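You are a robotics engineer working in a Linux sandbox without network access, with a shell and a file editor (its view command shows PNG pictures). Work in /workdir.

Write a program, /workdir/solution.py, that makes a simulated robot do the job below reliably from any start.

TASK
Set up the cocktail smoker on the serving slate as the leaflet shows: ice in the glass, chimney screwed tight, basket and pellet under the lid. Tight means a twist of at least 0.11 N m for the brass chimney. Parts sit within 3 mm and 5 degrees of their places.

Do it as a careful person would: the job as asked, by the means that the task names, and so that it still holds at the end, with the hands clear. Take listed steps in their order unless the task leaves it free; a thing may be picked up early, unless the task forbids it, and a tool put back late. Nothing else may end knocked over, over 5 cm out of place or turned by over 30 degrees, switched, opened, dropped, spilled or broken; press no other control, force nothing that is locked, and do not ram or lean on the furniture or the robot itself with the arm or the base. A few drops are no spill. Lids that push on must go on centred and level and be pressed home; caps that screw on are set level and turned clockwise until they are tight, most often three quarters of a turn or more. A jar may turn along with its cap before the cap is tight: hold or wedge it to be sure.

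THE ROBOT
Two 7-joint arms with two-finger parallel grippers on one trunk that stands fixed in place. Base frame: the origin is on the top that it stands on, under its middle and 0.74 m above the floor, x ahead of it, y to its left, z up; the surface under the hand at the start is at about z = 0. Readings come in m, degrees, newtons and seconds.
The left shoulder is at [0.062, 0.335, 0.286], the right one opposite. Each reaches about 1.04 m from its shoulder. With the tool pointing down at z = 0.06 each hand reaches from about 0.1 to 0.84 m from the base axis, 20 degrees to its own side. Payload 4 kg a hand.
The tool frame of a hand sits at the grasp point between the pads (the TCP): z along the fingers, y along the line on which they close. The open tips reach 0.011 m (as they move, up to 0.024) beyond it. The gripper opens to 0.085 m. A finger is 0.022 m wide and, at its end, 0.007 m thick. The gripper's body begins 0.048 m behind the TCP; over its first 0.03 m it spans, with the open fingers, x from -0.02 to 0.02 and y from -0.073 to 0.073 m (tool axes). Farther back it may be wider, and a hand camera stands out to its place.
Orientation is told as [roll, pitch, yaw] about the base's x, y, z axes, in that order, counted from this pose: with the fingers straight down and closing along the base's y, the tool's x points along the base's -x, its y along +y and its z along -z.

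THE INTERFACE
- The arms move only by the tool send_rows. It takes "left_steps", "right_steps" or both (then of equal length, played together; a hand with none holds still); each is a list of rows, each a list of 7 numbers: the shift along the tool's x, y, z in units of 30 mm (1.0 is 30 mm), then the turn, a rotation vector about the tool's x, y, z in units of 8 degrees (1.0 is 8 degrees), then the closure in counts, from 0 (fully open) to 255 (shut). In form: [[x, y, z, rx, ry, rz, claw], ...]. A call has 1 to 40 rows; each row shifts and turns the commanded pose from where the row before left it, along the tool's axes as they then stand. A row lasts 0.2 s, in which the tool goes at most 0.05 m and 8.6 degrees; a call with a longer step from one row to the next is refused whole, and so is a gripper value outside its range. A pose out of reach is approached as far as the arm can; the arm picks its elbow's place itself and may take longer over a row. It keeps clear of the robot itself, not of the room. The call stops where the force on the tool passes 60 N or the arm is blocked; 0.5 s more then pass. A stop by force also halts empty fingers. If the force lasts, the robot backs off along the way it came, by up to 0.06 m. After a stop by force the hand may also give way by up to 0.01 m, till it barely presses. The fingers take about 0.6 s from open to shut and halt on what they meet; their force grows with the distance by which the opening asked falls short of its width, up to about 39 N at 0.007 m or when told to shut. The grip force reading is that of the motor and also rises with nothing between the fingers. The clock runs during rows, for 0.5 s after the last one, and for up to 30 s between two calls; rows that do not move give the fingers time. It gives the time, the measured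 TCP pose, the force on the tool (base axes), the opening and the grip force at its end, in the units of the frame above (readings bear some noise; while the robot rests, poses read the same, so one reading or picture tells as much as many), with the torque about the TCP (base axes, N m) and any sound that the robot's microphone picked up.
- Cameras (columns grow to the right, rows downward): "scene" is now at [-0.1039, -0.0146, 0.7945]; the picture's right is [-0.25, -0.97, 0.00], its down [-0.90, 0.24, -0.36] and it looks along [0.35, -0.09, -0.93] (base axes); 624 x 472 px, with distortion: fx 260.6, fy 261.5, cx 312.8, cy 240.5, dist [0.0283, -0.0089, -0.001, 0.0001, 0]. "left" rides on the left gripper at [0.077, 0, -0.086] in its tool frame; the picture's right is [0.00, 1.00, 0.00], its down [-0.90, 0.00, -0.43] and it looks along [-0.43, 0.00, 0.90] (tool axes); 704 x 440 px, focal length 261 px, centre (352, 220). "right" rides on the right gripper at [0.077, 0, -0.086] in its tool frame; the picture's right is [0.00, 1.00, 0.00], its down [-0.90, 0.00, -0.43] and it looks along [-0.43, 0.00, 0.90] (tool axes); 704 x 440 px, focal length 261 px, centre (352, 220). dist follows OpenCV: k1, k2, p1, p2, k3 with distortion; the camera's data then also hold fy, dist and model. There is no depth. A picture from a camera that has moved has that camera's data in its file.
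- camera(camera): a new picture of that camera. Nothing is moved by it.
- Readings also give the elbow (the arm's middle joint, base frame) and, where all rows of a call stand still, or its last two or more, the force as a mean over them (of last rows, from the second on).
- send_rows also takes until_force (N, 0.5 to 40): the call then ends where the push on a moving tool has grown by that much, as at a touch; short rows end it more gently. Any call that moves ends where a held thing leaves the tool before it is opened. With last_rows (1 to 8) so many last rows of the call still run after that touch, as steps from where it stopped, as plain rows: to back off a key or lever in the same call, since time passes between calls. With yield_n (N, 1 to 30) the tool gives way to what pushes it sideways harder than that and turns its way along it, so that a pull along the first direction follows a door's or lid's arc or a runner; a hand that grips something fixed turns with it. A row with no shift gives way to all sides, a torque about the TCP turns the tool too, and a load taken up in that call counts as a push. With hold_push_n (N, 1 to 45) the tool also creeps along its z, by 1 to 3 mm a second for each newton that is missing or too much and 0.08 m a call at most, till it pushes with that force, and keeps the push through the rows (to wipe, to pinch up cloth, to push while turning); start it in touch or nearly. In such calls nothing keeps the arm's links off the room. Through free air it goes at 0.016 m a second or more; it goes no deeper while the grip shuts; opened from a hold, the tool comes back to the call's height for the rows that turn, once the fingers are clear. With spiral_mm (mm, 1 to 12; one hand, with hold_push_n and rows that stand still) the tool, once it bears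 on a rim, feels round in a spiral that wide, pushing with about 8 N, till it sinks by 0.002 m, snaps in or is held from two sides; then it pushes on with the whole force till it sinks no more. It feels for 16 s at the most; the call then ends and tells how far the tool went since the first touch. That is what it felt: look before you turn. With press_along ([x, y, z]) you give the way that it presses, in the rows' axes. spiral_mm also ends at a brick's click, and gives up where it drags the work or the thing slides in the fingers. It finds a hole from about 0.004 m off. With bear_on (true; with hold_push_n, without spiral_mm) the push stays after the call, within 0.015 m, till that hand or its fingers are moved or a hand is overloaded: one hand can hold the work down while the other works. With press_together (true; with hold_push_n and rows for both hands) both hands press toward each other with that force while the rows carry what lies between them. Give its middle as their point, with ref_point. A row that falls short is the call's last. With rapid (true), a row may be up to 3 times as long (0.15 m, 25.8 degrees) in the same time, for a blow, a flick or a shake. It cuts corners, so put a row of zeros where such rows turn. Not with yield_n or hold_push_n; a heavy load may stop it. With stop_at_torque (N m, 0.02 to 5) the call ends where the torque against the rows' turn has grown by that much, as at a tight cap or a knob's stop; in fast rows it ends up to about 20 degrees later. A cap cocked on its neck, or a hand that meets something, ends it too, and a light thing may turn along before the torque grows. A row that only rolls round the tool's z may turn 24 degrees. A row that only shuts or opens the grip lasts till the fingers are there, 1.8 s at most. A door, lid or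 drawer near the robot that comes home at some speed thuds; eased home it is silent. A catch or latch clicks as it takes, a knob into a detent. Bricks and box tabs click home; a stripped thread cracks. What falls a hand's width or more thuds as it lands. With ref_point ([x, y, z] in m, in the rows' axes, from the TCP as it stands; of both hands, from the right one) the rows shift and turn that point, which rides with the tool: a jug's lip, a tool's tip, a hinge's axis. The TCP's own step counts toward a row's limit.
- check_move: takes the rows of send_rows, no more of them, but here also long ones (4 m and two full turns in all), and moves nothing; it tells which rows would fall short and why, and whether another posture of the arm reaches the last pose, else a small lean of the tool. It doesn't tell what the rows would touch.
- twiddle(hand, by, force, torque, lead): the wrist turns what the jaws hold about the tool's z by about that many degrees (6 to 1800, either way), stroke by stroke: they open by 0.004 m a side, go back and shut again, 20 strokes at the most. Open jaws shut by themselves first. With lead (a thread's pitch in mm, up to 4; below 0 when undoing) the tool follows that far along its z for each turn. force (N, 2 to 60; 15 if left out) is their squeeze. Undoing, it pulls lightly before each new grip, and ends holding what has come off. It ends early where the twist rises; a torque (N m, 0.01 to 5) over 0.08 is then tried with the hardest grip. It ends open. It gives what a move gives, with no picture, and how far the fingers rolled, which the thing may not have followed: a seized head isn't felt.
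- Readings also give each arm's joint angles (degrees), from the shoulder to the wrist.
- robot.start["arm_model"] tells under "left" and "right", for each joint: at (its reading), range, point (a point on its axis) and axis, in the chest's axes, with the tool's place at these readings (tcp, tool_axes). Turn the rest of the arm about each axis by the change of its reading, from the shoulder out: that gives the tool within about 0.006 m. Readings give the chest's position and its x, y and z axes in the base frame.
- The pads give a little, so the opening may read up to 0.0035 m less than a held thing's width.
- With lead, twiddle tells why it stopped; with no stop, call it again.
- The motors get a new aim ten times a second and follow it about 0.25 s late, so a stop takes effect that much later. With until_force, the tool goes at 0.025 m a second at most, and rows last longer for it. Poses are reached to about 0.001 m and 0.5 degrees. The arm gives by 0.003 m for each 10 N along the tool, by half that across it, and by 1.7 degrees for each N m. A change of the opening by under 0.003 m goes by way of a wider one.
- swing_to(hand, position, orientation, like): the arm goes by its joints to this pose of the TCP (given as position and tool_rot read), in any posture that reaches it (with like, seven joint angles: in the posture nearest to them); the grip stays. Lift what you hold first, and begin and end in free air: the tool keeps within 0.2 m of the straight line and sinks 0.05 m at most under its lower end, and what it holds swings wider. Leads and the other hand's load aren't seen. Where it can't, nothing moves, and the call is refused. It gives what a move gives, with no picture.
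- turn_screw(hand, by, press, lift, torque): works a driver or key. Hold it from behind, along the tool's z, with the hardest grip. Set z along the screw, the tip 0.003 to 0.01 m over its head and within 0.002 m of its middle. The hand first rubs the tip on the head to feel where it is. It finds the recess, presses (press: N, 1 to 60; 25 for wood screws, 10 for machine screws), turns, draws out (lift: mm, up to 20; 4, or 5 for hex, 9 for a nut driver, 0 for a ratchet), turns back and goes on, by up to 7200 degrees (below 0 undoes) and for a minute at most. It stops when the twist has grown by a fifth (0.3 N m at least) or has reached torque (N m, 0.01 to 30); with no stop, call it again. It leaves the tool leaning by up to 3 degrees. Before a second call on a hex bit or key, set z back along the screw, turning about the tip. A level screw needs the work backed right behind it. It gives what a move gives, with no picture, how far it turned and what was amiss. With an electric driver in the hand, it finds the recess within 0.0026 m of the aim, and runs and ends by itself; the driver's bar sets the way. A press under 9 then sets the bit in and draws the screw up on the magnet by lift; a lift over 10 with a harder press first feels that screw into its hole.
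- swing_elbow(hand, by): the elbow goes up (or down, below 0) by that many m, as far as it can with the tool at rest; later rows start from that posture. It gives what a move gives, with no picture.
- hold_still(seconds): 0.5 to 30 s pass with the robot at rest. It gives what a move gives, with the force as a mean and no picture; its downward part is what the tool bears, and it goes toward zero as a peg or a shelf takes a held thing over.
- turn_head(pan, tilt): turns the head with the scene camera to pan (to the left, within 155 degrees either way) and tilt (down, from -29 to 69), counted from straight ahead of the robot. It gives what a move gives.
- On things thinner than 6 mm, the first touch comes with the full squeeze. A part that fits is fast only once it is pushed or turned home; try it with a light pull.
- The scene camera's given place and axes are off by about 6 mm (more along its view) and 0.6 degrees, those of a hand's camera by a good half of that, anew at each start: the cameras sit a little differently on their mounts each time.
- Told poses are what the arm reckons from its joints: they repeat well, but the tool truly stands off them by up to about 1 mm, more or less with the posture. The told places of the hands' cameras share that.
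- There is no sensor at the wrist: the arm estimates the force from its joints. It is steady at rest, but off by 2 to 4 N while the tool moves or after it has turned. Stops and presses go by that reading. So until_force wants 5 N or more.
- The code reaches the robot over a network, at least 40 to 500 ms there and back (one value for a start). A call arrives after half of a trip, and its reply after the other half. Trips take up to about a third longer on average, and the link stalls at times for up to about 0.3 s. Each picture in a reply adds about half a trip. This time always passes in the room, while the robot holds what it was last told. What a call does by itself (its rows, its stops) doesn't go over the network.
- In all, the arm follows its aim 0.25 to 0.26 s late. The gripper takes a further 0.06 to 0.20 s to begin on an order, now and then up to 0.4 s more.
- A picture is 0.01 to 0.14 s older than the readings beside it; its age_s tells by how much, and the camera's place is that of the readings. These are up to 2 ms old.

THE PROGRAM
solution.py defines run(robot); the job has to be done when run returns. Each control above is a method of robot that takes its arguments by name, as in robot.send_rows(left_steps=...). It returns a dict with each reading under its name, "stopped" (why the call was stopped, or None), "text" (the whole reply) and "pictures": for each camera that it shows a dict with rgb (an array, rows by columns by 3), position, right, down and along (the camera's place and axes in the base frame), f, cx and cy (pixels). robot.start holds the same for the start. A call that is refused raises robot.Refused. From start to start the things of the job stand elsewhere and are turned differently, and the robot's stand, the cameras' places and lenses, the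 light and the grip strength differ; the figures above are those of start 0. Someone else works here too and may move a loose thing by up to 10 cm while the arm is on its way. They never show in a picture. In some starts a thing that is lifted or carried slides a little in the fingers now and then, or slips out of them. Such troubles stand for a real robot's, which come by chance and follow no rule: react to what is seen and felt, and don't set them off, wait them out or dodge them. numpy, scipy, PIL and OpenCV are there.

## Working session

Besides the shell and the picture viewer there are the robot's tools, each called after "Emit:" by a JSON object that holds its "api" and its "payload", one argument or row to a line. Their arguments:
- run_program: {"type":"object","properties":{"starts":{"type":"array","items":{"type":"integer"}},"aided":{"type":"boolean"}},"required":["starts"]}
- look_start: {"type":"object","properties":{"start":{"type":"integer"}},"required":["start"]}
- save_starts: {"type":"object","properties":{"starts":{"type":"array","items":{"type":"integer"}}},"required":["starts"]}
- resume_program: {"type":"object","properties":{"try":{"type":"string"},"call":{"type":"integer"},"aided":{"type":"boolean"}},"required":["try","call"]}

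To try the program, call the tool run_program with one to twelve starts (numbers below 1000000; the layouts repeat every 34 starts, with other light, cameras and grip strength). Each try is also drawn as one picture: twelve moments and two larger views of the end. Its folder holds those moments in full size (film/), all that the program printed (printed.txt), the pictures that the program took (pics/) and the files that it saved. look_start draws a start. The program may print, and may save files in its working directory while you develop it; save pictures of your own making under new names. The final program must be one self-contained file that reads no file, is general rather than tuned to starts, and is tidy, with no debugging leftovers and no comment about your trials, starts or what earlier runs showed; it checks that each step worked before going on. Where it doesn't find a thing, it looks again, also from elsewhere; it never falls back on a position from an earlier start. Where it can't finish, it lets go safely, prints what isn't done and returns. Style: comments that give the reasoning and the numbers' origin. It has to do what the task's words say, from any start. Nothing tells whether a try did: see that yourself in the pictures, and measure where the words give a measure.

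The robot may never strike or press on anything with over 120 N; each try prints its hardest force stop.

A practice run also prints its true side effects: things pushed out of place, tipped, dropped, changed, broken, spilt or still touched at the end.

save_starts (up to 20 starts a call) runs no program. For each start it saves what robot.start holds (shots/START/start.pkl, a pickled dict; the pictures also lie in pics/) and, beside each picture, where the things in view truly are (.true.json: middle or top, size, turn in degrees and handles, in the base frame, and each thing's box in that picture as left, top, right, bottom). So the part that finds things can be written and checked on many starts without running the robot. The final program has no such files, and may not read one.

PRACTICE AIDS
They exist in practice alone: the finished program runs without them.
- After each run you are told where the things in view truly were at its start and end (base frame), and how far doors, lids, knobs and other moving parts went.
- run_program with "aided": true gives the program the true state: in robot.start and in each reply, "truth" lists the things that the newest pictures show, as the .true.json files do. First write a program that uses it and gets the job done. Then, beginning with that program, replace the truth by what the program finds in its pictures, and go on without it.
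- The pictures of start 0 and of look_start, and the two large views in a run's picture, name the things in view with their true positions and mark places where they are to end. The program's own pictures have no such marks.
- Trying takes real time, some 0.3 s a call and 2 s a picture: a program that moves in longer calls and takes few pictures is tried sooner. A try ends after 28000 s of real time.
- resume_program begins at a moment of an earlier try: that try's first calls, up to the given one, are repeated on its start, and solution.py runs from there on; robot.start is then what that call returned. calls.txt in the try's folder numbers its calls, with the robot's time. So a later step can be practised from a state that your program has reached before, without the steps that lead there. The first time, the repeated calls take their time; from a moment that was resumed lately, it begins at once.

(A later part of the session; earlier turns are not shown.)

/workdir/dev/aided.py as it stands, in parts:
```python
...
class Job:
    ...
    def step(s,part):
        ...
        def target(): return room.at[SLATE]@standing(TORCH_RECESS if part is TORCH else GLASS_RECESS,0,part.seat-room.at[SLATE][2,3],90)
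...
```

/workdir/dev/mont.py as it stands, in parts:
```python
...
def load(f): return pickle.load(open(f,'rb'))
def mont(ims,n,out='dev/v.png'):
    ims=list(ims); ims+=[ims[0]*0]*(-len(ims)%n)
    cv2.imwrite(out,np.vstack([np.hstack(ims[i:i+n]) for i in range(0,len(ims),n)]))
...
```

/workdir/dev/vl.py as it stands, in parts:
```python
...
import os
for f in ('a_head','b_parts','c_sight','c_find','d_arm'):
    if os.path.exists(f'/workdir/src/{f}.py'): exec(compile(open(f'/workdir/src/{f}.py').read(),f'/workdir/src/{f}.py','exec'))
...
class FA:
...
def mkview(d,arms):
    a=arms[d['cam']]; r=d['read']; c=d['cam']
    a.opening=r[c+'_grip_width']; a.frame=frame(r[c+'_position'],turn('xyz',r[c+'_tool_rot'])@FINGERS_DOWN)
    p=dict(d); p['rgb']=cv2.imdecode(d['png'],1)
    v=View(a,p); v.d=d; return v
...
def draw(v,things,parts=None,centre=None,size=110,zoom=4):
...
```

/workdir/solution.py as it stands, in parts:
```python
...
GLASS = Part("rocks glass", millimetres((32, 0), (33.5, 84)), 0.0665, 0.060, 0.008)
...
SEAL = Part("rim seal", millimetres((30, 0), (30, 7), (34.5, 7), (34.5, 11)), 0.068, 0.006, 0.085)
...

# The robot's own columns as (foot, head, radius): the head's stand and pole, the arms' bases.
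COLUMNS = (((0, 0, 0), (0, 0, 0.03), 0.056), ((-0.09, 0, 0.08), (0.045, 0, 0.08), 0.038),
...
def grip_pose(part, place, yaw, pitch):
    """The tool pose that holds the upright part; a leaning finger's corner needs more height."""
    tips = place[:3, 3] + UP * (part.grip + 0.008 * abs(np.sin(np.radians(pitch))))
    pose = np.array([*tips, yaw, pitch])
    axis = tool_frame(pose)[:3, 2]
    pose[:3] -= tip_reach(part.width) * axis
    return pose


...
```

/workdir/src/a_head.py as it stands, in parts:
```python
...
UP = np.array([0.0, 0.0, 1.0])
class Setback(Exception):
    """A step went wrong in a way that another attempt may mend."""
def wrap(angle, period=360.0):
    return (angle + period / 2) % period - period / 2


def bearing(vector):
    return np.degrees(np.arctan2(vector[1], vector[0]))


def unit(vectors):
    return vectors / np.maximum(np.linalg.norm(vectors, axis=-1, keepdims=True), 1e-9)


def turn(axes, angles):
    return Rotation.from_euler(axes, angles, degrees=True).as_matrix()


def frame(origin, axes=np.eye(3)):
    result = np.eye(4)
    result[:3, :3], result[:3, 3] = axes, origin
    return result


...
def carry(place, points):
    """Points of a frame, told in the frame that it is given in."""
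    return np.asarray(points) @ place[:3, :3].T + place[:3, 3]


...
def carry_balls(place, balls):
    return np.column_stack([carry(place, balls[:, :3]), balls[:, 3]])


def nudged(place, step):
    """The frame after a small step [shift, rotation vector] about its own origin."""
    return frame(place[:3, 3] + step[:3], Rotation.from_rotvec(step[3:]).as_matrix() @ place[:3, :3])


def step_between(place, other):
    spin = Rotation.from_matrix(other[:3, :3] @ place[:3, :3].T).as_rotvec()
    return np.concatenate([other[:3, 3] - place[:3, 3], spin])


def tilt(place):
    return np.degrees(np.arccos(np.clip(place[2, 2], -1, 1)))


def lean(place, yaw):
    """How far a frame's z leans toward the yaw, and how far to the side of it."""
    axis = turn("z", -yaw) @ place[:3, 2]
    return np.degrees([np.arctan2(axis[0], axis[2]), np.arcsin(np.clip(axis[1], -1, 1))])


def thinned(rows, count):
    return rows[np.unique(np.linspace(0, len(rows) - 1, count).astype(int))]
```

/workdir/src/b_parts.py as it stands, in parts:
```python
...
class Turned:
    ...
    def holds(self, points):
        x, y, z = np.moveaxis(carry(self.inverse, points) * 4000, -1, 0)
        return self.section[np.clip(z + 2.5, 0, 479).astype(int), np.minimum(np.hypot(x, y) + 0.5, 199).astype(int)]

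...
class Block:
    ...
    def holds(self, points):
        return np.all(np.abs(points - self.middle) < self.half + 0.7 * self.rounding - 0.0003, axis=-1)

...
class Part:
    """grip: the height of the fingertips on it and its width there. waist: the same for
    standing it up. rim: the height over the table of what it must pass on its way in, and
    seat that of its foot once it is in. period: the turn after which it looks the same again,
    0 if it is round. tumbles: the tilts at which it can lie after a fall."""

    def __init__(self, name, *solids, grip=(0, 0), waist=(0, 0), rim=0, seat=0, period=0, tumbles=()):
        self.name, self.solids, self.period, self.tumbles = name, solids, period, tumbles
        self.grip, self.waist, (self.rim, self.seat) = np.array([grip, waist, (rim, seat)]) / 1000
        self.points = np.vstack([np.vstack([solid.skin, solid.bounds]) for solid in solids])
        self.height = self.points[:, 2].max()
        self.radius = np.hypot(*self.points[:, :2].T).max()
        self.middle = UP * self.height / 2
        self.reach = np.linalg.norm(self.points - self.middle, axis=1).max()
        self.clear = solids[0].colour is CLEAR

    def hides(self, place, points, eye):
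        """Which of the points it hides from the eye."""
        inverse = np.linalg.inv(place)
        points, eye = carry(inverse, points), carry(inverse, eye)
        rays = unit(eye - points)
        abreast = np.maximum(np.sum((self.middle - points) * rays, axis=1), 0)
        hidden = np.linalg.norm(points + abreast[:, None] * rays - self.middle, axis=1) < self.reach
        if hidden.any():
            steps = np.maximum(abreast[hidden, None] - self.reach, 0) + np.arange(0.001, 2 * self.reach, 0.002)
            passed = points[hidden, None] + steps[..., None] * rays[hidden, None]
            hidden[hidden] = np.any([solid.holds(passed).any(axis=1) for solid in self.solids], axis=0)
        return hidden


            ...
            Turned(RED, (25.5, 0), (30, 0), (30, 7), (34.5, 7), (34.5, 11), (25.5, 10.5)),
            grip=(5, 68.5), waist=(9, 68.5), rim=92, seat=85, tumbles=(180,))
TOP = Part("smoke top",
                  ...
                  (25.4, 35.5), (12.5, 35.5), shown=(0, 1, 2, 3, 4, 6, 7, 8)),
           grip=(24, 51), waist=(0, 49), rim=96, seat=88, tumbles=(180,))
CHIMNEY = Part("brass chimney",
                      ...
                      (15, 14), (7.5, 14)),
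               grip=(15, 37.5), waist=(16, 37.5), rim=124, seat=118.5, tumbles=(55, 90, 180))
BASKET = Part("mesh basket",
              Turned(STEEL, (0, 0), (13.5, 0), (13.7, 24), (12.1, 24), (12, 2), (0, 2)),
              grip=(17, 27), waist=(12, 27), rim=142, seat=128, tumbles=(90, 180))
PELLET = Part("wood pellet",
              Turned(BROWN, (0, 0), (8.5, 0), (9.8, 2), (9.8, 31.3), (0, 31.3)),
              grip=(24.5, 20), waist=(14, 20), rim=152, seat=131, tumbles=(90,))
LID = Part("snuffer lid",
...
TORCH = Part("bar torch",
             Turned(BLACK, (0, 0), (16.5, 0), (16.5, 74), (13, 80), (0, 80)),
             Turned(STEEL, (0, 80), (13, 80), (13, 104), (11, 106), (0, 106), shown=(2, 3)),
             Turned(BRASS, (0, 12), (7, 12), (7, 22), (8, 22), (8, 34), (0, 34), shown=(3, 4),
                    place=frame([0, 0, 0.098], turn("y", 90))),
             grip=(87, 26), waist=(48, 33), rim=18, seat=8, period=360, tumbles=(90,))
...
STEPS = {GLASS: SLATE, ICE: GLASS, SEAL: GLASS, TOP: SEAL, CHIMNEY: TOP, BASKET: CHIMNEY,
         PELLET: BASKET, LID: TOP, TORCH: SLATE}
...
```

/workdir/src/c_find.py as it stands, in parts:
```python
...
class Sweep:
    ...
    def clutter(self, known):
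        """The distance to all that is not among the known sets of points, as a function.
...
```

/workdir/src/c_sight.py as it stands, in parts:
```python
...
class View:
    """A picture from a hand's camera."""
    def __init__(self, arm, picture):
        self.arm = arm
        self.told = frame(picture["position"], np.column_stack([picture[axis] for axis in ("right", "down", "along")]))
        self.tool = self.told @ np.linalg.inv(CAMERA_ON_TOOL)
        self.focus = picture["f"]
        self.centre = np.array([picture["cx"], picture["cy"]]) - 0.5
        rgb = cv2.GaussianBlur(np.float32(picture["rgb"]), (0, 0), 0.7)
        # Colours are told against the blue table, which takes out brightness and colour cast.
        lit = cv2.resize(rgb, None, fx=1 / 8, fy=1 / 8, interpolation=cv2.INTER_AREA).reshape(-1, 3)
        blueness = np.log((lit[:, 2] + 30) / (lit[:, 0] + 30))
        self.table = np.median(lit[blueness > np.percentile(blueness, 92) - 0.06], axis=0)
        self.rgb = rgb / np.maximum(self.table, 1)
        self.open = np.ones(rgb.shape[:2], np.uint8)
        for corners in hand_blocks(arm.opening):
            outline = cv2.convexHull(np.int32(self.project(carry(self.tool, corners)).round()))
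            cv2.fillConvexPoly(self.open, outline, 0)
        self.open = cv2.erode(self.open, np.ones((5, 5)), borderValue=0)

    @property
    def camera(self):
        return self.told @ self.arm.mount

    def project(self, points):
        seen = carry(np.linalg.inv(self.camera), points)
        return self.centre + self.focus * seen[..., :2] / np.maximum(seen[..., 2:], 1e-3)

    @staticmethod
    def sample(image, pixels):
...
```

```bash
cd /workdir; cat > src/d_arm.py <<'E'


# ---------------------------------------------------------------------------------------------
# The arms. A tool pose is [x, y, z, yaw, pitch]: the closing line always stays level, so the
# pads lie flat on an upright part however far the hand leans.
# ---------------------------------------------------------------------------------------------

FINGERS_DOWN = np.diag([-1.0, 1.0, -1.0])
FULL_OPENING = 0.0853
ROW_SHIFT, ROW_TURN = 0.030, 8.0                     # the units of a row
UPPER_ARM, FOREARM, HAND = 0.4208, 0.3144, 0.3095    # from arm_model; HAND is wrist to TCP
# Shoulder to wrist with the elbow bent by 141 and by 22 degrees, inside its range of 145 to 2.
NEAREST, FARTHEST = 0.265, 0.722
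ALOFT = 0.35    # a swing may sink by 0.05, and the leaflets stand 0.27 high


def tool_frame(pose):
    return frame(pose[:3], turn("yz", [pose[4], pose[3]]) @ FINGERS_DOWN)


def shifted(pose, by):
    return pose + [*by, 0.0, 0.0]


def raised(pose, by):
    return shifted(pose, by * UP)


def backed(pose, by):
    return shifted(pose, -by * tool_frame(pose)[:3, 2])


def tip_reach(opening):
    """How far the tips stand beyond the TCP: they swing on links of 57 mm."""
    return np.sqrt(0.057 ** 2 - (opening / 2 - 0.0052) ** 2) - 0.0325


def hand_balls(opening):
    """The hand, its camera and the wrist as balls [x, y, z, radius] in the tool's frame."""
    tip, half = tip_reach(opening), opening / 2
    knuckle = np.array([half + 0.024, tip - 0.050])
    hinge = np.array([0.052 + 0.14 * opening, -0.070])
    finger = [(x, half + 0.0035, tip - 0.003, 0.004) for x in (-0.008, 0.0, 0.008)]
    for x in (-0.006, 0.006):
        finger += [(x, half + 0.007, tip - back, 0.007) for back in (0.013, 0.023, 0.033)]
        finger += [(x * 1.4, half + 0.010, tip - 0.046, 0.011)]
        finger += [(x, *(knuckle + (hinge - knuckle) * k), 0.011) for k in (0, 0.33, 0.67, 1)]
    finger += [(0.077, 0.015, -0.095, 0.022), (0.055, 0.025, -0.155, 0.025)]
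    trunk = [(0, 0, z, 0.039) for z in (-0.085, -0.11, -0.135)] + [(0.05, 0, -0.105, 0.025)]
    trunk += [(0, 0, z, 0.046) for z in np.arange(-0.17, -0.33, -0.03)]
    return np.vstack([finger, np.array(finger) * [1, -1, 1, 1], trunk])


def hand_blocks(opening):
    """What the hand hides of its own camera's picture, as corners of boxes in the tool's frame."""
    tip, half = tip_reach(opening), opening / 2
    blocks = [product((-0.02, 0.02), (-0.045, 0.045), (-0.052, -0.07))]
    for side in (1, -1):
        blocks.append(product((-0.0115, 0.0115), (side * half, side * (half + 0.015)), (tip, tip - 0.045)))
        blocks.append(product((-0.018, 0.018), (side * half, side * (half + 0.045)), (tip - 0.038, -0.075)))
    return np.array([list(block) for block in blocks])


class Arm:
    def __init__(self, robot, side):
        self.robot, self.side = robot, side
        self.sense = 1.0 if side == "right" else -1.0    # the arms are mirrored
        self.shoulder = np.array([0.06, -0.33 * self.sense, 0.286])
        self.front = np.array([0.36, -0.42 * self.sense, ALOFT, 180.0, 0.0])
        self.rest = np.array([0.22, -0.88 * self.sense, ALOFT, 180 - 75 * self.sense, 0.0])
        self.claw, self.parked = 0.0, False
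        self.mount = np.eye(4)    # how the camera truly sits, against its told place
        # The readings are off by a constant from the camera's place, in which all is measured.
        self.bias, self.looks = np.zeros(6), 0
        self.note(robot.start)

    def note(self, reply):
        self.reply = reply
        self.opening = float(self.read("grip_width"))
        read = frame(self.read("position"), turn("xyz", self.read("tool_rot")) @ FINGERS_DOWN)
        self.frame = nudged(read, self.bias)

    def read(self, name):
        return np.array(self.reply[f"{self.side}_{name}"])

    def look(self):
        view = View(self, self.robot.camera(camera=self.side)["pictures"][self.side])
        self.looks += 1
        self.bias += step_between(self.frame, view.tool) / self.looks
        self.frame = view.tool
        return view

    @property
    def pose(self):
        """The present pose; its yaw is counted on through the wrist's range, not wrapped."""
        _, pitch, yaw = Rotation.from_matrix(self.frame[:3, :3] @ FINGERS_DOWN).as_euler("xyz", degrees=True)
        pose = np.array([*self.frame[:3, 3], yaw, pitch])
        wound = self.middle_yaw(pose) + self.sense * self.read("joint angles")[6]
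        pose[3] = wound + wrap(yaw - wound)
        return pose

    def wrist(self, pose):
        return backed(pose, HAND)[:3] - self.shoulder

    def middle_yaw(self, pose):
        """The yaw with the last joint in the middle of its range: camera away from the arm."""
        return bearing(self.wrist(pose)) + 180.0

    def winding(self, pose):
        return wrap(pose[3] - self.middle_yaw(pose))

    def unwound(self, pose):
        """The same pose with the yaw that lies within the wrist's range."""
        return np.array([*pose[:3], self.middle_yaw(pose) + self.winding(pose), pose[4]])

    def upright(self, point, winding):
        return np.array([*point, bearing(point - self.shoulder) + 180.0 + winding, 0.0])

    def shortfall(self, pose, rises):
        """By how much the pose is out of reach after each rise; below 0, the room to spare."""
        x, y, z = self.wrist(pose)
        span = np.hypot(np.hypot(x, y), z + np.asarray(rises))
        # Right over the shoulder the arm would have to spin round.
        return np.maximum(np.maximum(NEAREST - span, span - FARTHEST), 0.17 - np.hypot(x, y))

    def send(self, rows, **options):
        rows = np.array(rows, float).tolist()
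        for first in range(0, len(rows), 40):
            self.note(self.robot.send_rows(**{f"{self.side}_steps": rows[first:first + 40]}, **options))
            if self.reply["stopped"]:
                break
        return self.reply["stopped"]

    def rows(self, poses):
        frames = [self.frame, *map(tool_frame, poses)]
        steps = [step_between(np.eye(4), np.linalg.inv(a) @ b) for a, b in zip(frames, frames[1:])]
        return np.array([[*step[:3] / ROW_SHIFT, *np.degrees(step[3:]) / ROW_TURN, self.claw] for step in steps])

    def can_follow(self, poses):
        """The robot's own verdict, which also knows how far it keeps from itself."""
        return "fall short" not in self.robot.check_move(**{f"{self.side}_steps": self.rows(poses).tolist()})["text"]

    def reach_for(self, *poses, pace=0.03, **options):
        """Straight lines through the poses, by at most pace in a row, as far as it gets."""
        path = [self.pose]
        for pose in poses:
            change = pose - path[-1]
            rows = max(np.linalg.norm(change[:3]) / pace, np.hypot(*change[3:]) / 7.5, 1)
            path += list(np.linspace(path[-1], pose, int(np.ceil(rows)) + 1)[1:])
        return self.send(self.rows(path[1:]), **options)

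    def move(self, *poses, **options):
        stopped = self.reach_for(*poses, **options)
        miss = step_between(self.frame, tool_frame(poses[-1]))
        if np.linalg.norm(miss[:3]) > 0.004 or np.linalg.norm(miss[3:]) > 0.05:
            raise Setback(stopped or f"the {self.side} hand stopped short")

    def settle(self, pose):
        """A move ends up to 1 mm off, but the readings show it: make up the rest."""
        for _ in range(4):
            self.move(pose, pace=0.01)
            if np.linalg.norm((self.pose - pose)[:3] * [1, 1, 0.5]) < 0.0004:
                break

    def grip(self, opening):
        self.claw = float(np.clip(255 * (1 - opening / FULL_OPENING), 0, 255))
        self.send([[0, 0, 0, 0, 0, 0, self.claw]])

    def roll(self, by, pause=0, **options):
        """Turns the hand clockwise, seen from the wrist, after so many rows at rest."""
        rows = max(int(np.ceil(abs(by) / 15)), 5)
        still, turning = ([0, 0, 0, 0, 0, angle / ROW_TURN, self.claw] for angle in (0, by / rows))
        self.send([still] * pause + [turning] * rows, **options)

    def swing(self, pose):
        """Goes by the joints to a fingers-down pose, with the elbow straight up."""
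        wrist = self.wrist(pose)
        span = np.linalg.norm(wrist)
        elbow = np.arccos((span ** 2 - UPPER_ARM ** 2 - FOREARM ** 2) / (2 * UPPER_ARM * FOREARM))
        rise = np.arccos((span ** 2 + UPPER_ARM ** 2 - FOREARM ** 2) / (2 * UPPER_ARM * span))
        bow, elbow = np.degrees([np.arccos(wrist[2] / span) - rise, elbow])
        joints = [self.sense * bearing(wrist), bow, 0, elbow, 0, 180 - bow - elbow, self.sense * self.winding(pose)]
        self.note(self.robot.swing_to(hand=self.side, position=pose[:3].tolist(), like=np.array(joints).tolist(),
                                      orientation=[0.0, 0.0, float(wrap(pose[3]))]))
        if np.linalg.norm(self.pose[:3] - pose[:3]) > 0.02:
            raise Setback(f"the {self.side} arm did not swing round")
E
cat > src/e_room.py <<'E'


# ---------------------------------------------------------------------------------------------
# What is where, and ways for the hands among it. Choices are made by cost: about 1 for what is
# merely awkward, 10 and more for what would touch something.
# ---------------------------------------------------------------------------------------------

# The robot's own columns as (foot, head, radius): the head's stand and pole, the arms' bases.
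COLUMNS = (((0, 0, 0), (0, 0, 0.03), 0.056), ((-0.09, 0, 0.08), (0.045, 0, 0.08), 0.038),
           ((0.015, 0, 0.12), (-0.2, 0, 0.7), 0.028),
           ((0.06, 0.33, 0), (0.06, 0.33, 0.18), 0.047), ((0.06, 0.33, 0.26), (0.06, 0.33, 0.6), 0.07),
           ((0.06, -0.33, 0), (0.06, -0.33, 0.18), 0.047), ((0.06, -0.33, 0.26), (0.06, -0.33, 0.6), 0.07))
LEANS = (0, 5, -5, 10, -10, 15, -15, 20, -20, 25, -25, 30, -30)
# Beyond these pitches the camera, or the wrist, would come down on the table.
LOWEST_PITCH, HIGHEST_PITCH = -40, 65
SPARE = 0.016    # fingers come in 8 mm wide of a part: several times what the cameras are off by


def grip_pose(part, place, yaw, pitch):
    """The tool pose that holds the upright part; a leaning finger's corner needs more height."""
    height, width = part.grip
    tips = carry(place, UP * (height + 0.008 * abs(np.sin(np.radians(pitch)))))
    return backed(np.array([*tips, yaw, pitch]), tip_reach(width))


def waist_pose(part, place, yaw, pitch):
    """The tool pose that holds the fallen part, with the pads' middles as near its waist as
    its floor allows."""
    height, width = part.waist
    pose = backed(np.array([*carry(place, UP * height), yaw, pitch]), tip_reach(width) - 0.011)
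    balls = carry_balls(tool_frame(pose), hand_balls(width))
    sunk = carry(place, part.points)[:, 2].min() - np.min(balls[:, 2] - balls[:, 3])
    return raised(pose, max(sunk + 0.002, 0))


def loaded_balls(opening, part, hold):
    """The hand with the part that it holds."""
    points = carry(hold, thinned(part.points, 150))
    return np.vstack([hand_balls(opening), np.column_stack([points, np.zeros(len(points))])])


class Room:
    def __init__(self):
        self.at = {}            # the place of each part
        self.clutter = None     # the distance to all else that stands about, as a function

    def gaps(self, balls, without=()):
        """The gap between each ball and its surroundings, the table apart."""
        points = balls[..., :3].reshape(-1, 3)
        gaps = self.clutter(points)
        for foot, head, radius in COLUMNS:
            along = np.subtract(head, foot)
            share = np.clip((points - foot) @ along / (along @ along), 0, 1)
            gaps = np.minimum(gaps, np.linalg.norm(points - foot - share[:, None] * along, axis=1) - radius)
        for part, place in self.at.items():
            if part not in without:
                gaps = np.minimum(gaps, part.distance(place, points))
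        return gaps.reshape(balls.shape[:-1]) - balls[..., 3]

    def cleared(self, pose):
        """The pose, raised till the open hand has 15 mm all round."""
        rises = np.arange(0, 0.2, 0.01)
        balls = carry_balls(tool_frame(pose), hand_balls(FULL_OPENING)) + rises[:, None, None] * [*UP, 0]
        return raised(pose, rises[np.argmax(np.minimum(self.gaps(balls).min(axis=1), 0.015) - 0.01 * rises)])

    def stance_cost(self, arm, pose, opening, without=(), rise=0.06):
        """How poor a pose it is to come to along the fingers, and to rise from by that much."""
        shortfall = max(*arm.shortfall(pose, [0, rise]), arm.shortfall(backed(pose, min(rise, 0.04)), 0))
        winding = abs(arm.winding(pose))
        if shortfall > 0 or winding > 165:
            return np.inf
        tool = tool_frame(pose)
        shifts = np.minimum([0, 0.02, 0.04, 0.07, rise, 0.02, 0.04], rise)[:, None] * ([UP] * 5 + [-tool[:3, 2]] * 2)
        balls = carry_balls(tool, hand_balls(min(opening, FULL_OPENING))) + np.pad(shifts, ((0, 0), (0, 1)))[:, None]
        gap = self.gaps(balls, without).min()
        return (100 * max(0.02 - gap, 0) + 1500 * max(0.005 - gap, 0)
                + 20 * max(shortfall + 0.02, 0) + 0.6 * (winding / 150) ** 2 + abs(pose[4]) / 20)

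    def vantages(self, arm, point):
        """(cost, two poses) from which the arm's camera sees the point closely, from two sides."""
        options = []
        for pitch, yaw, distance in product((0, 15, -15, 30), range(0, 360, 30), (0.05, 0.09, 0.14)):
            pose = arm.unwound(backed(np.array([*point, yaw, pitch]), distance))
            options.append((self.stance_cost(arm, pose, FULL_OPENING, rise=0.02) + 15 * distance, pose))
        options = sorted(options, key=lambda option: option[0])[:30]
        pairs = [(a + b + abs(abs(first[3] - second[3]) - 90) / 40, (first, second))
                 for (a, first), (b, second) in combinations(options, 2)]
        return min(pairs, key=lambda pair: pair[0])

    def transfers(self, arm, part, target):
        """(cost, pose to pick, pose to put) for taking the upright part to the target."""
        source, width = self.at[part], part.grip[1]
        twist = bearing(target[:, 0]) - bearing(source[:, 0])
        # The ice is held by two faces, the torch across its head, clear of nozzle and trigger.
        yaws = bearing(source[:, 0]) + np.arange(0, 360, min(part.period, 180) or 15)
        for pitch in LEANS:
            puts = [grip_pose(part, target, yaw + twist, pitch) for yaw in yaws]
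            costs = [self.stance_cost(arm, put, width + 0.008, (part, STEPS[part])) for put in puts]
            for i, yaw in enumerate(yaws):
                pick, j = grip_pose(part, source, yaw, pitch), i if part is TORCH else np.argmin(costs)
                if costs[j] < np.inf:
                    yield costs[j] + self.stance_cost(arm, pick, width + SPARE, (part,), 0.11), pick, puts[j]

    def rightings(self, arm, part):
        """(cost, pose to pick, pose to put) for standing the fallen part up by leaning the hand.
        What is upside down goes onto its side first, or just past its edge if it is flat."""
        place, width = self.at[part], part.waist[1]
        inverted = tilt(place) > 160
        swing = min(tilt(place), HIGHEST_PITCH - LOWEST_PITCH)
        if inverted and len(part.tumbles) > 1:
            swing = 90
        picks = []
        for yaw in bearing(place[:, 2]) + np.arange(0, 360, 30 if inverted else 180):
            for low in np.linspace(LOWEST_PITCH, HIGHEST_PITCH - swing, 4):
                ways = [(low, low + swing), (low + swing, low)]
                for pitch, end in ways if inverted else [ways[int(lean(place, yaw) > 0)]]:
                    pick = waist_pose(part, place, yaw, pitch)
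                    balls = carry_balls(tool_frame(pick), hand_balls(min(width + SPARE, FULL_OPENING)))
                    if np.min(part.distance(place, balls[:, :3]) - balls[:, 3]) > 0:
                        picks.append((self.stance_cost(arm, pick, width + SPARE, (part,)), pick, end))
        for cost, pick, end in sorted(picks, key=lambda option: option[0])[:8]:
            hold = np.linalg.inv(tool_frame(pick)) @ place
            for dx, dy, yaw in product((0, 0.07, -0.07, 0.14, -0.14), (0, 0.07, -0.07, 0.14, -0.14), range(0, 360, 45)):
                put = np.array([pick[0] + dx, pick[1] + dy, 0, yaw, end])
                put[2] = -carry(tool_frame(put) @ hold, part.points)[:, 2].min()
                middle = carry(tool_frame(put) @ hold, part.middle)
                if cost < np.inf and self.is_free(arm, middle, part):
                    yield cost + self.stance_cost(arm, put, width + SPARE, (part,)) + 3 * np.hypot(dx, dy), pick, put

    def is_free(self, arm, spot, part):
        """Whether the part could stand there, between the arms' bases, and be taken again."""
        gap = self.gaps(np.array([[*spot[:2], 0.01, part.reach]]), (part,))[0]
        return gap > 0.015 and spot[0] > 0.08 and abs(spot[1]) < 0.45 and arm.shortfall(arm.upright(spot, 0), 0) < 0.05

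    def way(self, arm, goal, balls, without, floor):
        """Poses that lead to the goal in one hump, no higher than is needed for a gap of 25 mm."""
        start = arm.pose
        change = goal - start
        count = 3 + int(max(np.linalg.norm(change[:2]) / 0.02, np.hypot(*change[3:]) / 10))
        shares = np.linspace(0, 1, count)[:, None]
        levels = max(floor, min(start[2], goal[2])) + np.arange(0, 0.33, 0.015)
        ways = []
        for bulge in (0, 0.06, -0.06, 0.12, -0.12, 0.18, -0.18):
            path = (start + shares * change) * [1, 1, 0, 1, 1]
            path[:, :3] += bulge * np.sin(np.pi * shares) * unit(np.cross(UP, change[:3]))
            swept = np.array([carry_balls(tool_frame(pose), balls) for pose in path])
            swept = swept[:, None] + levels[:, None, None] * [*UP, 0]
            gaps = np.minimum(self.gaps(swept, without), swept[..., 2] - swept[..., 3]).min(axis=2)
            costs = levels + 20 * np.maximum(0.025 - gaps, 0) + 300 * np.maximum(0.008 - gaps, 0)
            costs += [100 * np.maximum(arm.shortfall(pose, levels), 0) for pose in path]
            needed = ndimage.maximum_filter1d(costs.argmin(axis=1), 3)
            needed = np.minimum(np.maximum.accumulate(needed), np.maximum.accumulate(needed[::-1])[::-1])
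            path[:, 2] = levels[needed]
            costs = costs[np.arange(count), needed]
            ways.append((costs.mean() + 0.2 * costs.max() + 0.3 * abs(bulge), path))
        path = min(ways, key=lambda way: way[0])[1]
        # Where the goal is the lower end, the hand need not sink before it has set out.
        path[:, 2] = np.maximum(path[:, 2], start[2] + np.minimum(change[2], 0) * shares[:, 0])
        return [*path, goal]
E
python - <<'E'
s=open('/workdir/src/b_parts.py').read()
s=s.replace('''    def hides(self, place, points, eye):
''','''    def distance(self, place, points):
        """From the points to the part; exact only where it is near."""
        gaps = np.linalg.norm(points - carry(place, self.middle), axis=1) - self.reach
        near = gaps < 0.03
        if near.any():
            local = carry(np.linalg.inv(place), points[near])
            gaps[near] = np.min([solid.distance(local) for solid in self.solids], axis=0)
        return gaps

    def hides(self, place, points, eye):
''')
s=s.replace('waist=(9, 68.5)','waist=(-10, 60)').replace('waist=(0, 49)','waist=(-8.5, 49)').replace('waist=(16, 37.5)','waist=(18, 37.5)').replace('waist=(12, 27)','waist=(17.5, 27)').replace('waist=(14, 20)','waist=(18, 20)')
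s=s.replace('''waist: the same for
    standing it up.''','''waist: the height of the
    pads' middles and its width, for standing it up.''')
open('/workdir/src/b_parts.py','w').write(s)
s=open('/workdir/src/a_head.py').read()
old=s[s.index('def lean('):s.index('def thinned')]
s=s.replace(old,'''def lean(place, yaw):
    """How far a frame's z leans toward the yaw."""
    axis = turn("z", -yaw) @ place[:3, 2]
    return np.degrees(np.arctan2(axis[0], axis[2]))


''')
open('/workdir/src/a_head.py','w').write(s)
s=open('/workdir/src/c_sight.py').read()
old=s[s.index("        self.open = np.ones(rgb"):s.index("    @property\n    def camera")]
s=s.replace(old,'''        self.open = np.pad(np.ones(np.subtract(rgb.shape[:2], 4), np.uint8), 2)
        for corners in hand_blocks(arm.opening):
            self.cover(carry(self.tool, corners))

    def cover(self, points):
        """Leaves out what lies behind these points, which ride with the hand."""
        outline = cv2.convexHull(np.int32(self.project(points).round()))
        cv2.polylines(cv2.fillConvexPoly(self.open, outline, 0), [outline], True, 0, 4)

''')
open('/workdir/src/c_sight.py','w').write(s)
E
```

```text
(no output)
```

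Emit:
{"api": "run_program", "payload": {
  "starts": [0],
  "aided": true
}}

```text
start 0: the program ran to its end; ended at 1236 s after 554 calls; force stops 0; side effects: none; picture: runs/019_start0/film.png
truly, at the start (base frame, m): serving slate middle [0.304, -0.097, 0.009], turned -96.0 degrees; rocks glass middle [0.145, 0.086, 0.042], turned -87.0 degrees; ice block middle [0.412, 0.135, 0.018], turned 158.0 degrees; rim seal middle [0.168, -0.161, 0.006], turned 35.0 degrees; smoke top middle [0.425, 0.045, 0.018], turned -90.0 degrees; mesh basket middle [0.219, 0.07, 0.012], turned -167.0 degrees; wood pellet middle [0.258, -0.293, 0.016], turned -129.0 degrees; snuffer lid middle [0.434, -0.062, 0.035], turned -76.0 degrees; bar torch middle [0.409, -0.317, 0.054], turned -111.0 degrees; brass chimney middle [0.425, -0.186, 0.014], turned 18.0 degrees; smoker leaflet middle [0.579, -0.075, 0.133], turned -90.0 degrees; ice dish middle [0.33, 0.105, 0.005], turned -90.0 degrees; thumb nut middle [0.34, 0.215, 0.01], turned -90.0 degrees; button plate middle [0.425, 0.28, 0.014], turned -90.0 degrees; plate rest middle [0.425, 0.28, 0.006], turned -90.0 degrees; thumb nut middle [0.285, 0.215, 0.01], turned -90.0 degrees
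truly, at the end (base frame, m): serving slate middle [0.304, -0.097, 0.009], turned -96.0 degrees; rocks glass middle [0.308, -0.069, 0.05], turned -127.0 degrees; smoke top middle [0.309, -0.069, 0.106], turned -3.0 degrees; snuffer lid middle [0.309, -0.069, 0.159], turned 18.0 degrees; bar torch middle [0.307, -0.155, 0.062], turned -4.0 degrees; valve holder middle [0.32, 0.645, 0.009], turned -90.0 degrees
smoke top: the smoke top is not where it was; looking again
smoke top: the right hand stopped short; looking again
The smoker is set up.
cpu 70 pics 109
```

```bash
cd /workdir; cat runs/019_start0/out.txt | cut -c1-170
```

```text
  seen rocks glass r v15 1 q0.57 [144.5 86.6 -0.5] tilt 0.4 err[-0.5 0.6 -0.5] ttilt 0
  plan right [263.   0.] [219.   0.] cost 0.0
  take rocks glass v17 q0.56 moved [-0.0 -0.2 -0.1] err[-0.6 0.3 -0.6] ttilt 0
  put_in serving slate v20 q0.59 moved [-0.5 0.4 -0.3] err[-0.1 0.8 -0.3] y0.5 ttilt 0
  down [0.0 -0.4 -0.0] F [ 1.   0.  -0.9] true rel[1.1 0.2] z0.0
  seen rocks glass r v21 1 q0.63 [307.6 -68.1 7.3] tilt 0.4 err[-0.4 0.9 -0.7] ttilt 0
DONE rocks glass off [0.9 0.1 -0.3] true rel[1.1 0.2] z0.0 t 233.1 #82
  seen ice block r v23 1 q0.51 [411.6 135.2 0.3] tilt 0.8 err[-0.4 0.2 0.3] y-0.5 ttilt 0
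  plan right [248.   0.] [264.   0.] cost 0.0
  take ice block v25 q0.51 moved [0.1 -0.1 0.0] err[-0.4 0.1 0.3] y-0.5 ttilt 0
  put_in rocks glass v28 q0.55 moved [0.1 0.0 -1.9] err[-0.3 0.9 -2.6] ttilt 0
  down [0.2 0.8 1.3] F [-0.8  0.4  1.2] true rel[1.0 1.0] z38.0
  seen ice block r v29 1 q0.34 [307.5 -66.3 20.2] tilt 1.3 err[-0.5 1.7 -1.8] y-4.0 ttilt 0
  seen ice block r v29 20 q0.34 [307.5 -66.3 20.2] tilt 1.3 err[-0.5 1.7 -1.8] y-4.0 ttilt 0
DONE ice block off [0.2 1.3 -0.6] true rel[1.0 0.0] z0.0 t 316.8 #118
  seen rim seal r v31 1 q0.71 [168.0 -160.0 0.1] tilt 0.2 err[-0.0 1.0 0.1] ttilt 0
  plan left [90.  0.] [114.   0.] cost 0.0
  take rim seal v33 q0.67 moved [0.5 -1.0 -0.4] err[0.5 0.0 -0.3] ttilt 0
  put_in rocks glass v36 q0.62 moved [0.8 -0.4 -0.9] err[0.9 0.3 -2.2] ttilt 0
  down [-0.6 0.3 9.1] F [ 2.1 -0.6  2.5] true rel[0.0 1.0] z7.0
  put_in rocks glass v37 q0.66 moved [-0.1 -0.1 -0.0] err[0.7 0.2 -2.2] ttilt 0
  down [0.7 0.1 8.6] F [-0.3 -1.   1. ] true rel[1.0 1.0] z7.0
  down [0.4 0.1 9.0] F [ 1.2 -0.1  0.8] true rel[1.0 1.0] z7.0
  down [0.0 -0.1 8.8] F [-1.7  0.9  2.3] true rel[-1.0 1.0] z7.0
  down [-0.3 -0.1 8.6] F [-1.4  0.3 -0.5] true rel[-1.0 1.0] z6.0
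  down [0.5 0.3 2.1] F [0.7 1.5 2.1] true rel[0.0 0.0] z0.0
  seen rim seal l v38 1 q0.83 [308.1 -68.5 84.7] tilt 0.1 err[1.1 -0.5 -0.3] ttilt 0
DONE rim seal off [-0.2 -0.6 1.9] true rel[0.0 0.0] z0.0 t 438.5 #182
smoke top: the smoke top is not where it was; looking again
  chart smoke top q0.64 [429.1 104.3 0.1] tilt 0 err[1.1 0.3 0.1] ttilt 0
smoke top: the right hand stopped short; looking again
  chart smoke top q0.65 [428.8 104.3 0.0] tilt 0 err[0.8 0.3 0.0] ttilt 0
  seen smoke top l v59 1 q0.66 [429.4 103.9 -0.4] tilt 0.2 err[1.4 -0.1 -0.4] ttilt 0
  plan left [15.  0.] [114.   0.] cost 0.5
  take smoke top v61 q0.67 moved [0.1 0.1 -0.1] err[1.4 -0.0 -0.5] ttilt 0
  put_in rim seal v64 q0.86 moved [-0.4 -0.0 -0.3] err[0.8 -0.6 -0.6] ttilt 0
  down [0.4 0.4 0.1] F [-0.2 -0.9  1.3] true rel[0.0 0.0] z0.0
  seen smoke top l v65 1 q0.70 [308.0 -68.4 87.4] tilt 0.3 err[1.0 -0.4 -0.6] ttilt 0
DONE smoke top off [0.2 0.1 0.1] true rel[0.0 0.0] z0.0 t 653.1 #274
  seen brass chimney l v67 1 q0.52 [425.7 -186.3 -0.0] tilt 0.6 err[0.7 -0.3 -0.0] ttilt 0
  plan left [20.  0.] [114.   0.] cost 0.3
  take brass chimney v69 q0.44 moved [0.1 -0.0 0.1] err[0.8 -0.3 0.1] ttilt 0
  put_in smoke top v72 q0.71 moved [-0.0 0.1 0.0] err[0.9 -0.3 -0.5] ttilt 0
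  down [-0.2 -0.5 0.7] F [0.  1.6 2.9] true rel[0.0 0.0] z5.0
  seen brass chimney l v73 1 q0.56 [307.7 -68.9 118.6] tilt 0.3 err[0.7 0.1 -0.4] ttilt 0
  twists [-0.09  0.14 -0.03  0.03  0.06  0.17 -0.02  0.08 -0.01  0.12  0.44  0.25]
  seen brass chimney l v75 1 q0.54 [309.9 -69.3 113.8] tilt 0.4 err[0.9 -0.3 -0.2] ttilt 0
DONE brass chimney off [-0.2 0.0 -4.0] true rel[0.0 0.0] z0.0 t 903.8 #407
  seen mesh basket l v77 1 q0.56 [219.7 69.8 0.0] tilt 1.0 err[0.7 -0.2 0.0] ttilt 0
  plan left [116.   0.] [129.   0.] cost 0.0
  take mesh basket v79 q0.51 moved [0.0 0.0 0.0] err[0.8 -0.2 0.0] ttilt 0
  put_in brass chimney v82 q0.53 moved [-0.1 -0.0 0.7] err[0.8 -0.3 0.5] ttilt 0
  down [0.0 0.5 -0.1] F [0.  1.3 0.9] true rel[0.0 1.0] z0.0
  seen mesh basket l v83 1 q0.54 [310.3 -68.7 128.6] tilt 0.4 err[1.3 -0.7 0.6] ttilt 0
DONE mesh basket off [0.1 0.6 0.4] true rel[0.0 1.0] z0.0 t 983.0 #444
  seen wood pellet l v85 1 q0.73 [259.3 -294.0 -0.4] tilt 0.1 err[1.3 -1.0 -0.4] ttilt 0
  plan left [86.  0.] [129.   0.] cost 0.0
  take wood pellet v87 q0.59 moved [-0.0 -0.0 -0.2] err[1.3 -1.0 -0.6] ttilt 0
  put_in mesh basket v90 q0.58 moved [-0.3 -0.0 -0.4] err[0.9 -0.7 0.3] ttilt 0
  down [-1.0 -0.5 -1.0] F [0.5 0.2 2.2] true rel[-1.0 0.0] z0.0
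  seen wood pellet l v91 1 q0.66 [309.4 -69.1 129.9] tilt 0.3 err[0.4 -0.1 -1.1] ttilt 0
DONE wood pellet off [-0.3 -0.2 -1.1] true rel[0.0 0.0] z0.0 t 1075.0 #484
  seen snuffer lid l v93 1 q0.58 [434.6 -62.8 -0.0] tilt 0.0 err[0.6 -0.8 -0.0] ttilt 0
  plan left [31.  0.] [129.   0.] cost 0.4
  take snuffer lid v95 q0.57 moved [-0.0 0.0 -0.0] err[0.6 -0.7 -0.1] ttilt 0
  SLID v97 q0.53 [0.0 0.0 -0.0] [ 0.1 -0.   2.4] err[0.7 -0.4 -0.2] ttilt 0
  put_in smoke top v98 q0.80 moved [-0.0 -0.1 0.2] err[1.0 -0.4 -0.4] ttilt 0
  down [-0.3 0.1 0.3] F [-0.6  1.7 -0.2] true rel[0.0 0.0] z0.0
  seen snuffer lid l v99 1 q0.59 [310.0 -69.3 124.4] tilt 0.0 err[1.0 -0.3 0.4] ttilt 0
DONE snuffer lid off [-0.1 0.1 0.4] true rel[0.0 0.0] z0.0 t 1152.7 #518
  seen bar torch l v101 1 q0.42 [412.7 -309.5 -2.2] tilt 0.3 err[0.5 -0.7 -2.2] y-1.8 ttilt 0
  plan left [67. 20.] [174.  20.] cost 1.1
  take bar torch v103 q0.52 moved [-0.1 0.0 -0.2] err[0.5 -0.7 -2.4] y-1.9 ttilt 0
  SLID v105 q0.47 [-0.0 0.0 -1.2] [ 0.   0.  -0.1] err[1.4 -0.5 -3.6] y-1.4 ttilt 1
  put_in serving slate v106 q0.64 moved [1.3 -1.6 -0.1] err[1.3 -0.7 -0.5] y0.3 ttilt 0
  down [-0.4 -0.6 -2.9] F [-1.1  1.   2. ] true rel[0.3 -0.7] z0.0
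  seen bar torch l v107 1 q0.44 [298.5 -156.2 7.6] tilt 1.2 err[0.3 -1.9 -0.4] y0.2 ttilt 0
  seen bar torch l v107 20 q0.44 [298.5 -156.2 7.6] tilt 1.2 err[0.3 -1.9 -0.4] y0.2 ttilt 0
DONE bar torch off [-0.8 -0.8 0.1] true rel[0.3 0.3] z0.0 t 1224.4 #551
The smoker is set up.
cpu 70 pics 109
```

View /workdir/runs/019_start0/film.png

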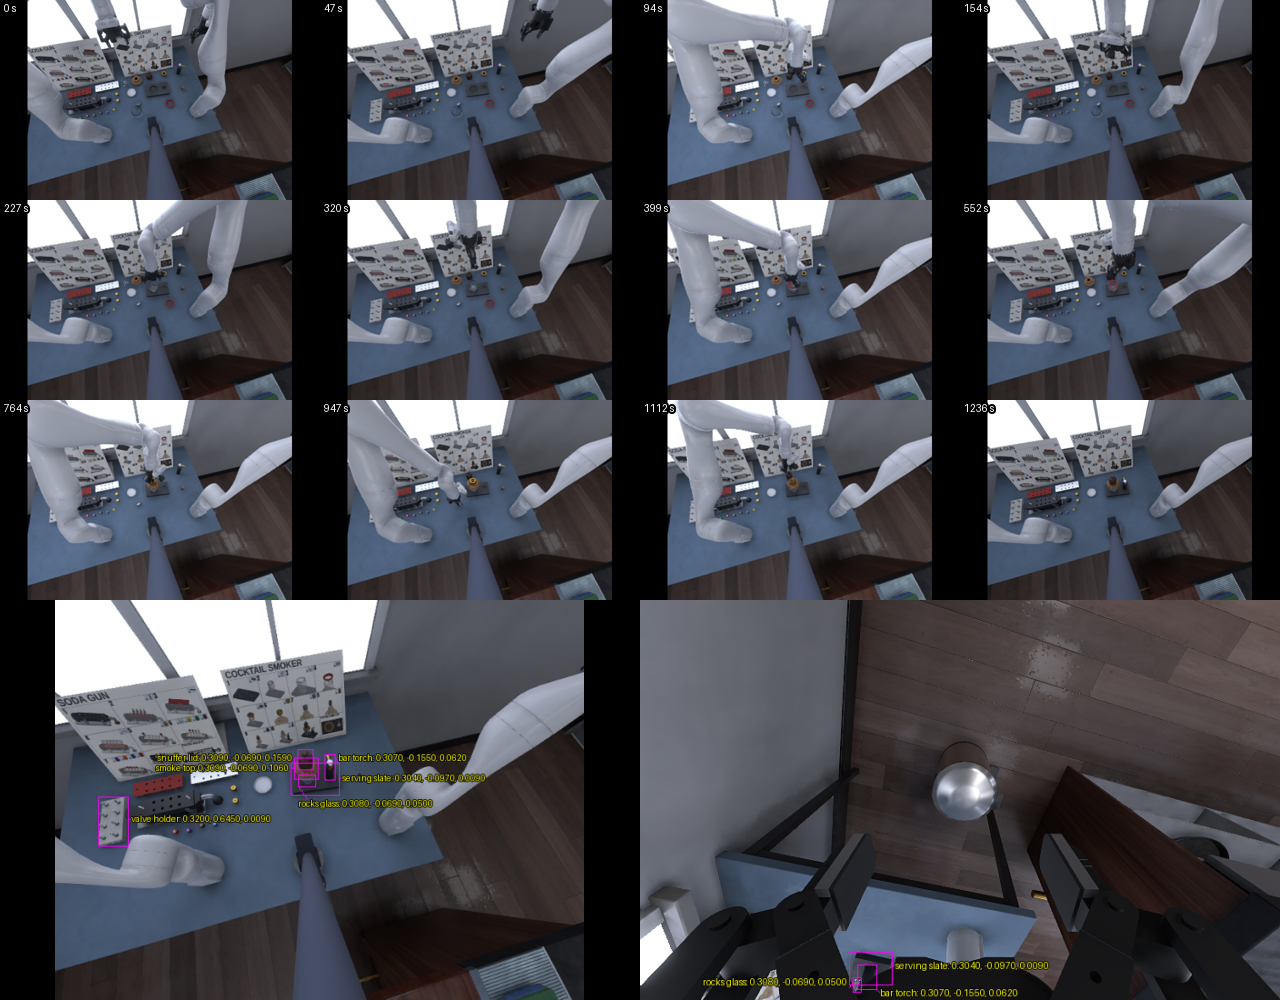

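```bash
cd /workdir; export OMP_NUM_THREADS=1; python - <<'E'
s=open('dev/vl.py').read()
s=s.replace("('a_head','b_parts','c_sight','c_find','d_arm')","('a_head','b_parts','c_sight','c_find','d_arm','e_room','f_job')")
s+='''
NAME={p.name:p for p in KIT}
def nv(d):
    a=FA(d['cam']); a.mount=d['mount']; v=mkview(d,{d['cam']:a})
    v.at={NAME[k]:x for k,x in d['at'].items()}; v.held=d['held'] and NAME[d['held']]
    if v.held: v.hp=v.tool@d['hold']
    return v
def mm(v): return '['+' '.join('%.1f'%(1000*x) for x in v)+']'
'''
open('dev/vl.py','w').write(s)
E
cat > dev/t20.py <<'E'
from vl import *
L=load('runs/019_start0/log.pkl'); ims=[]
at=nv(L[37]).at
for i in (35,36):
    v=nv(L[i]); c=carry(at[GLASS],UP*.07)
    ims.append(draw(v,{},None,c,170,4)); ims.append(draw(v,{**at,SEAL:v.hp},[GLASS,SEAL],c,170,4))
mont(ims,2)
E
python dev/t20.py; grep -n "" runs/019_start0/calls.txt | sed -n '210,222p' | cut -c1-200
```

```text
210:210 497.7 s send_rows
211:211 498.0 s camera
212:212 502.3 s send_rows
213:213 502.6 s camera
214:214 513.8 s send_rows
215:215 516.5 s swing_to
216:216 523.6 s send_rows
217:217 524.6 s send_rows
218:218 526.4 s send_rows
219:219 528.7 s send_rows
220:220 532.1 s swing_to
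221:221 533.1 s send_rows
222:222 535.3 s send_rows
```

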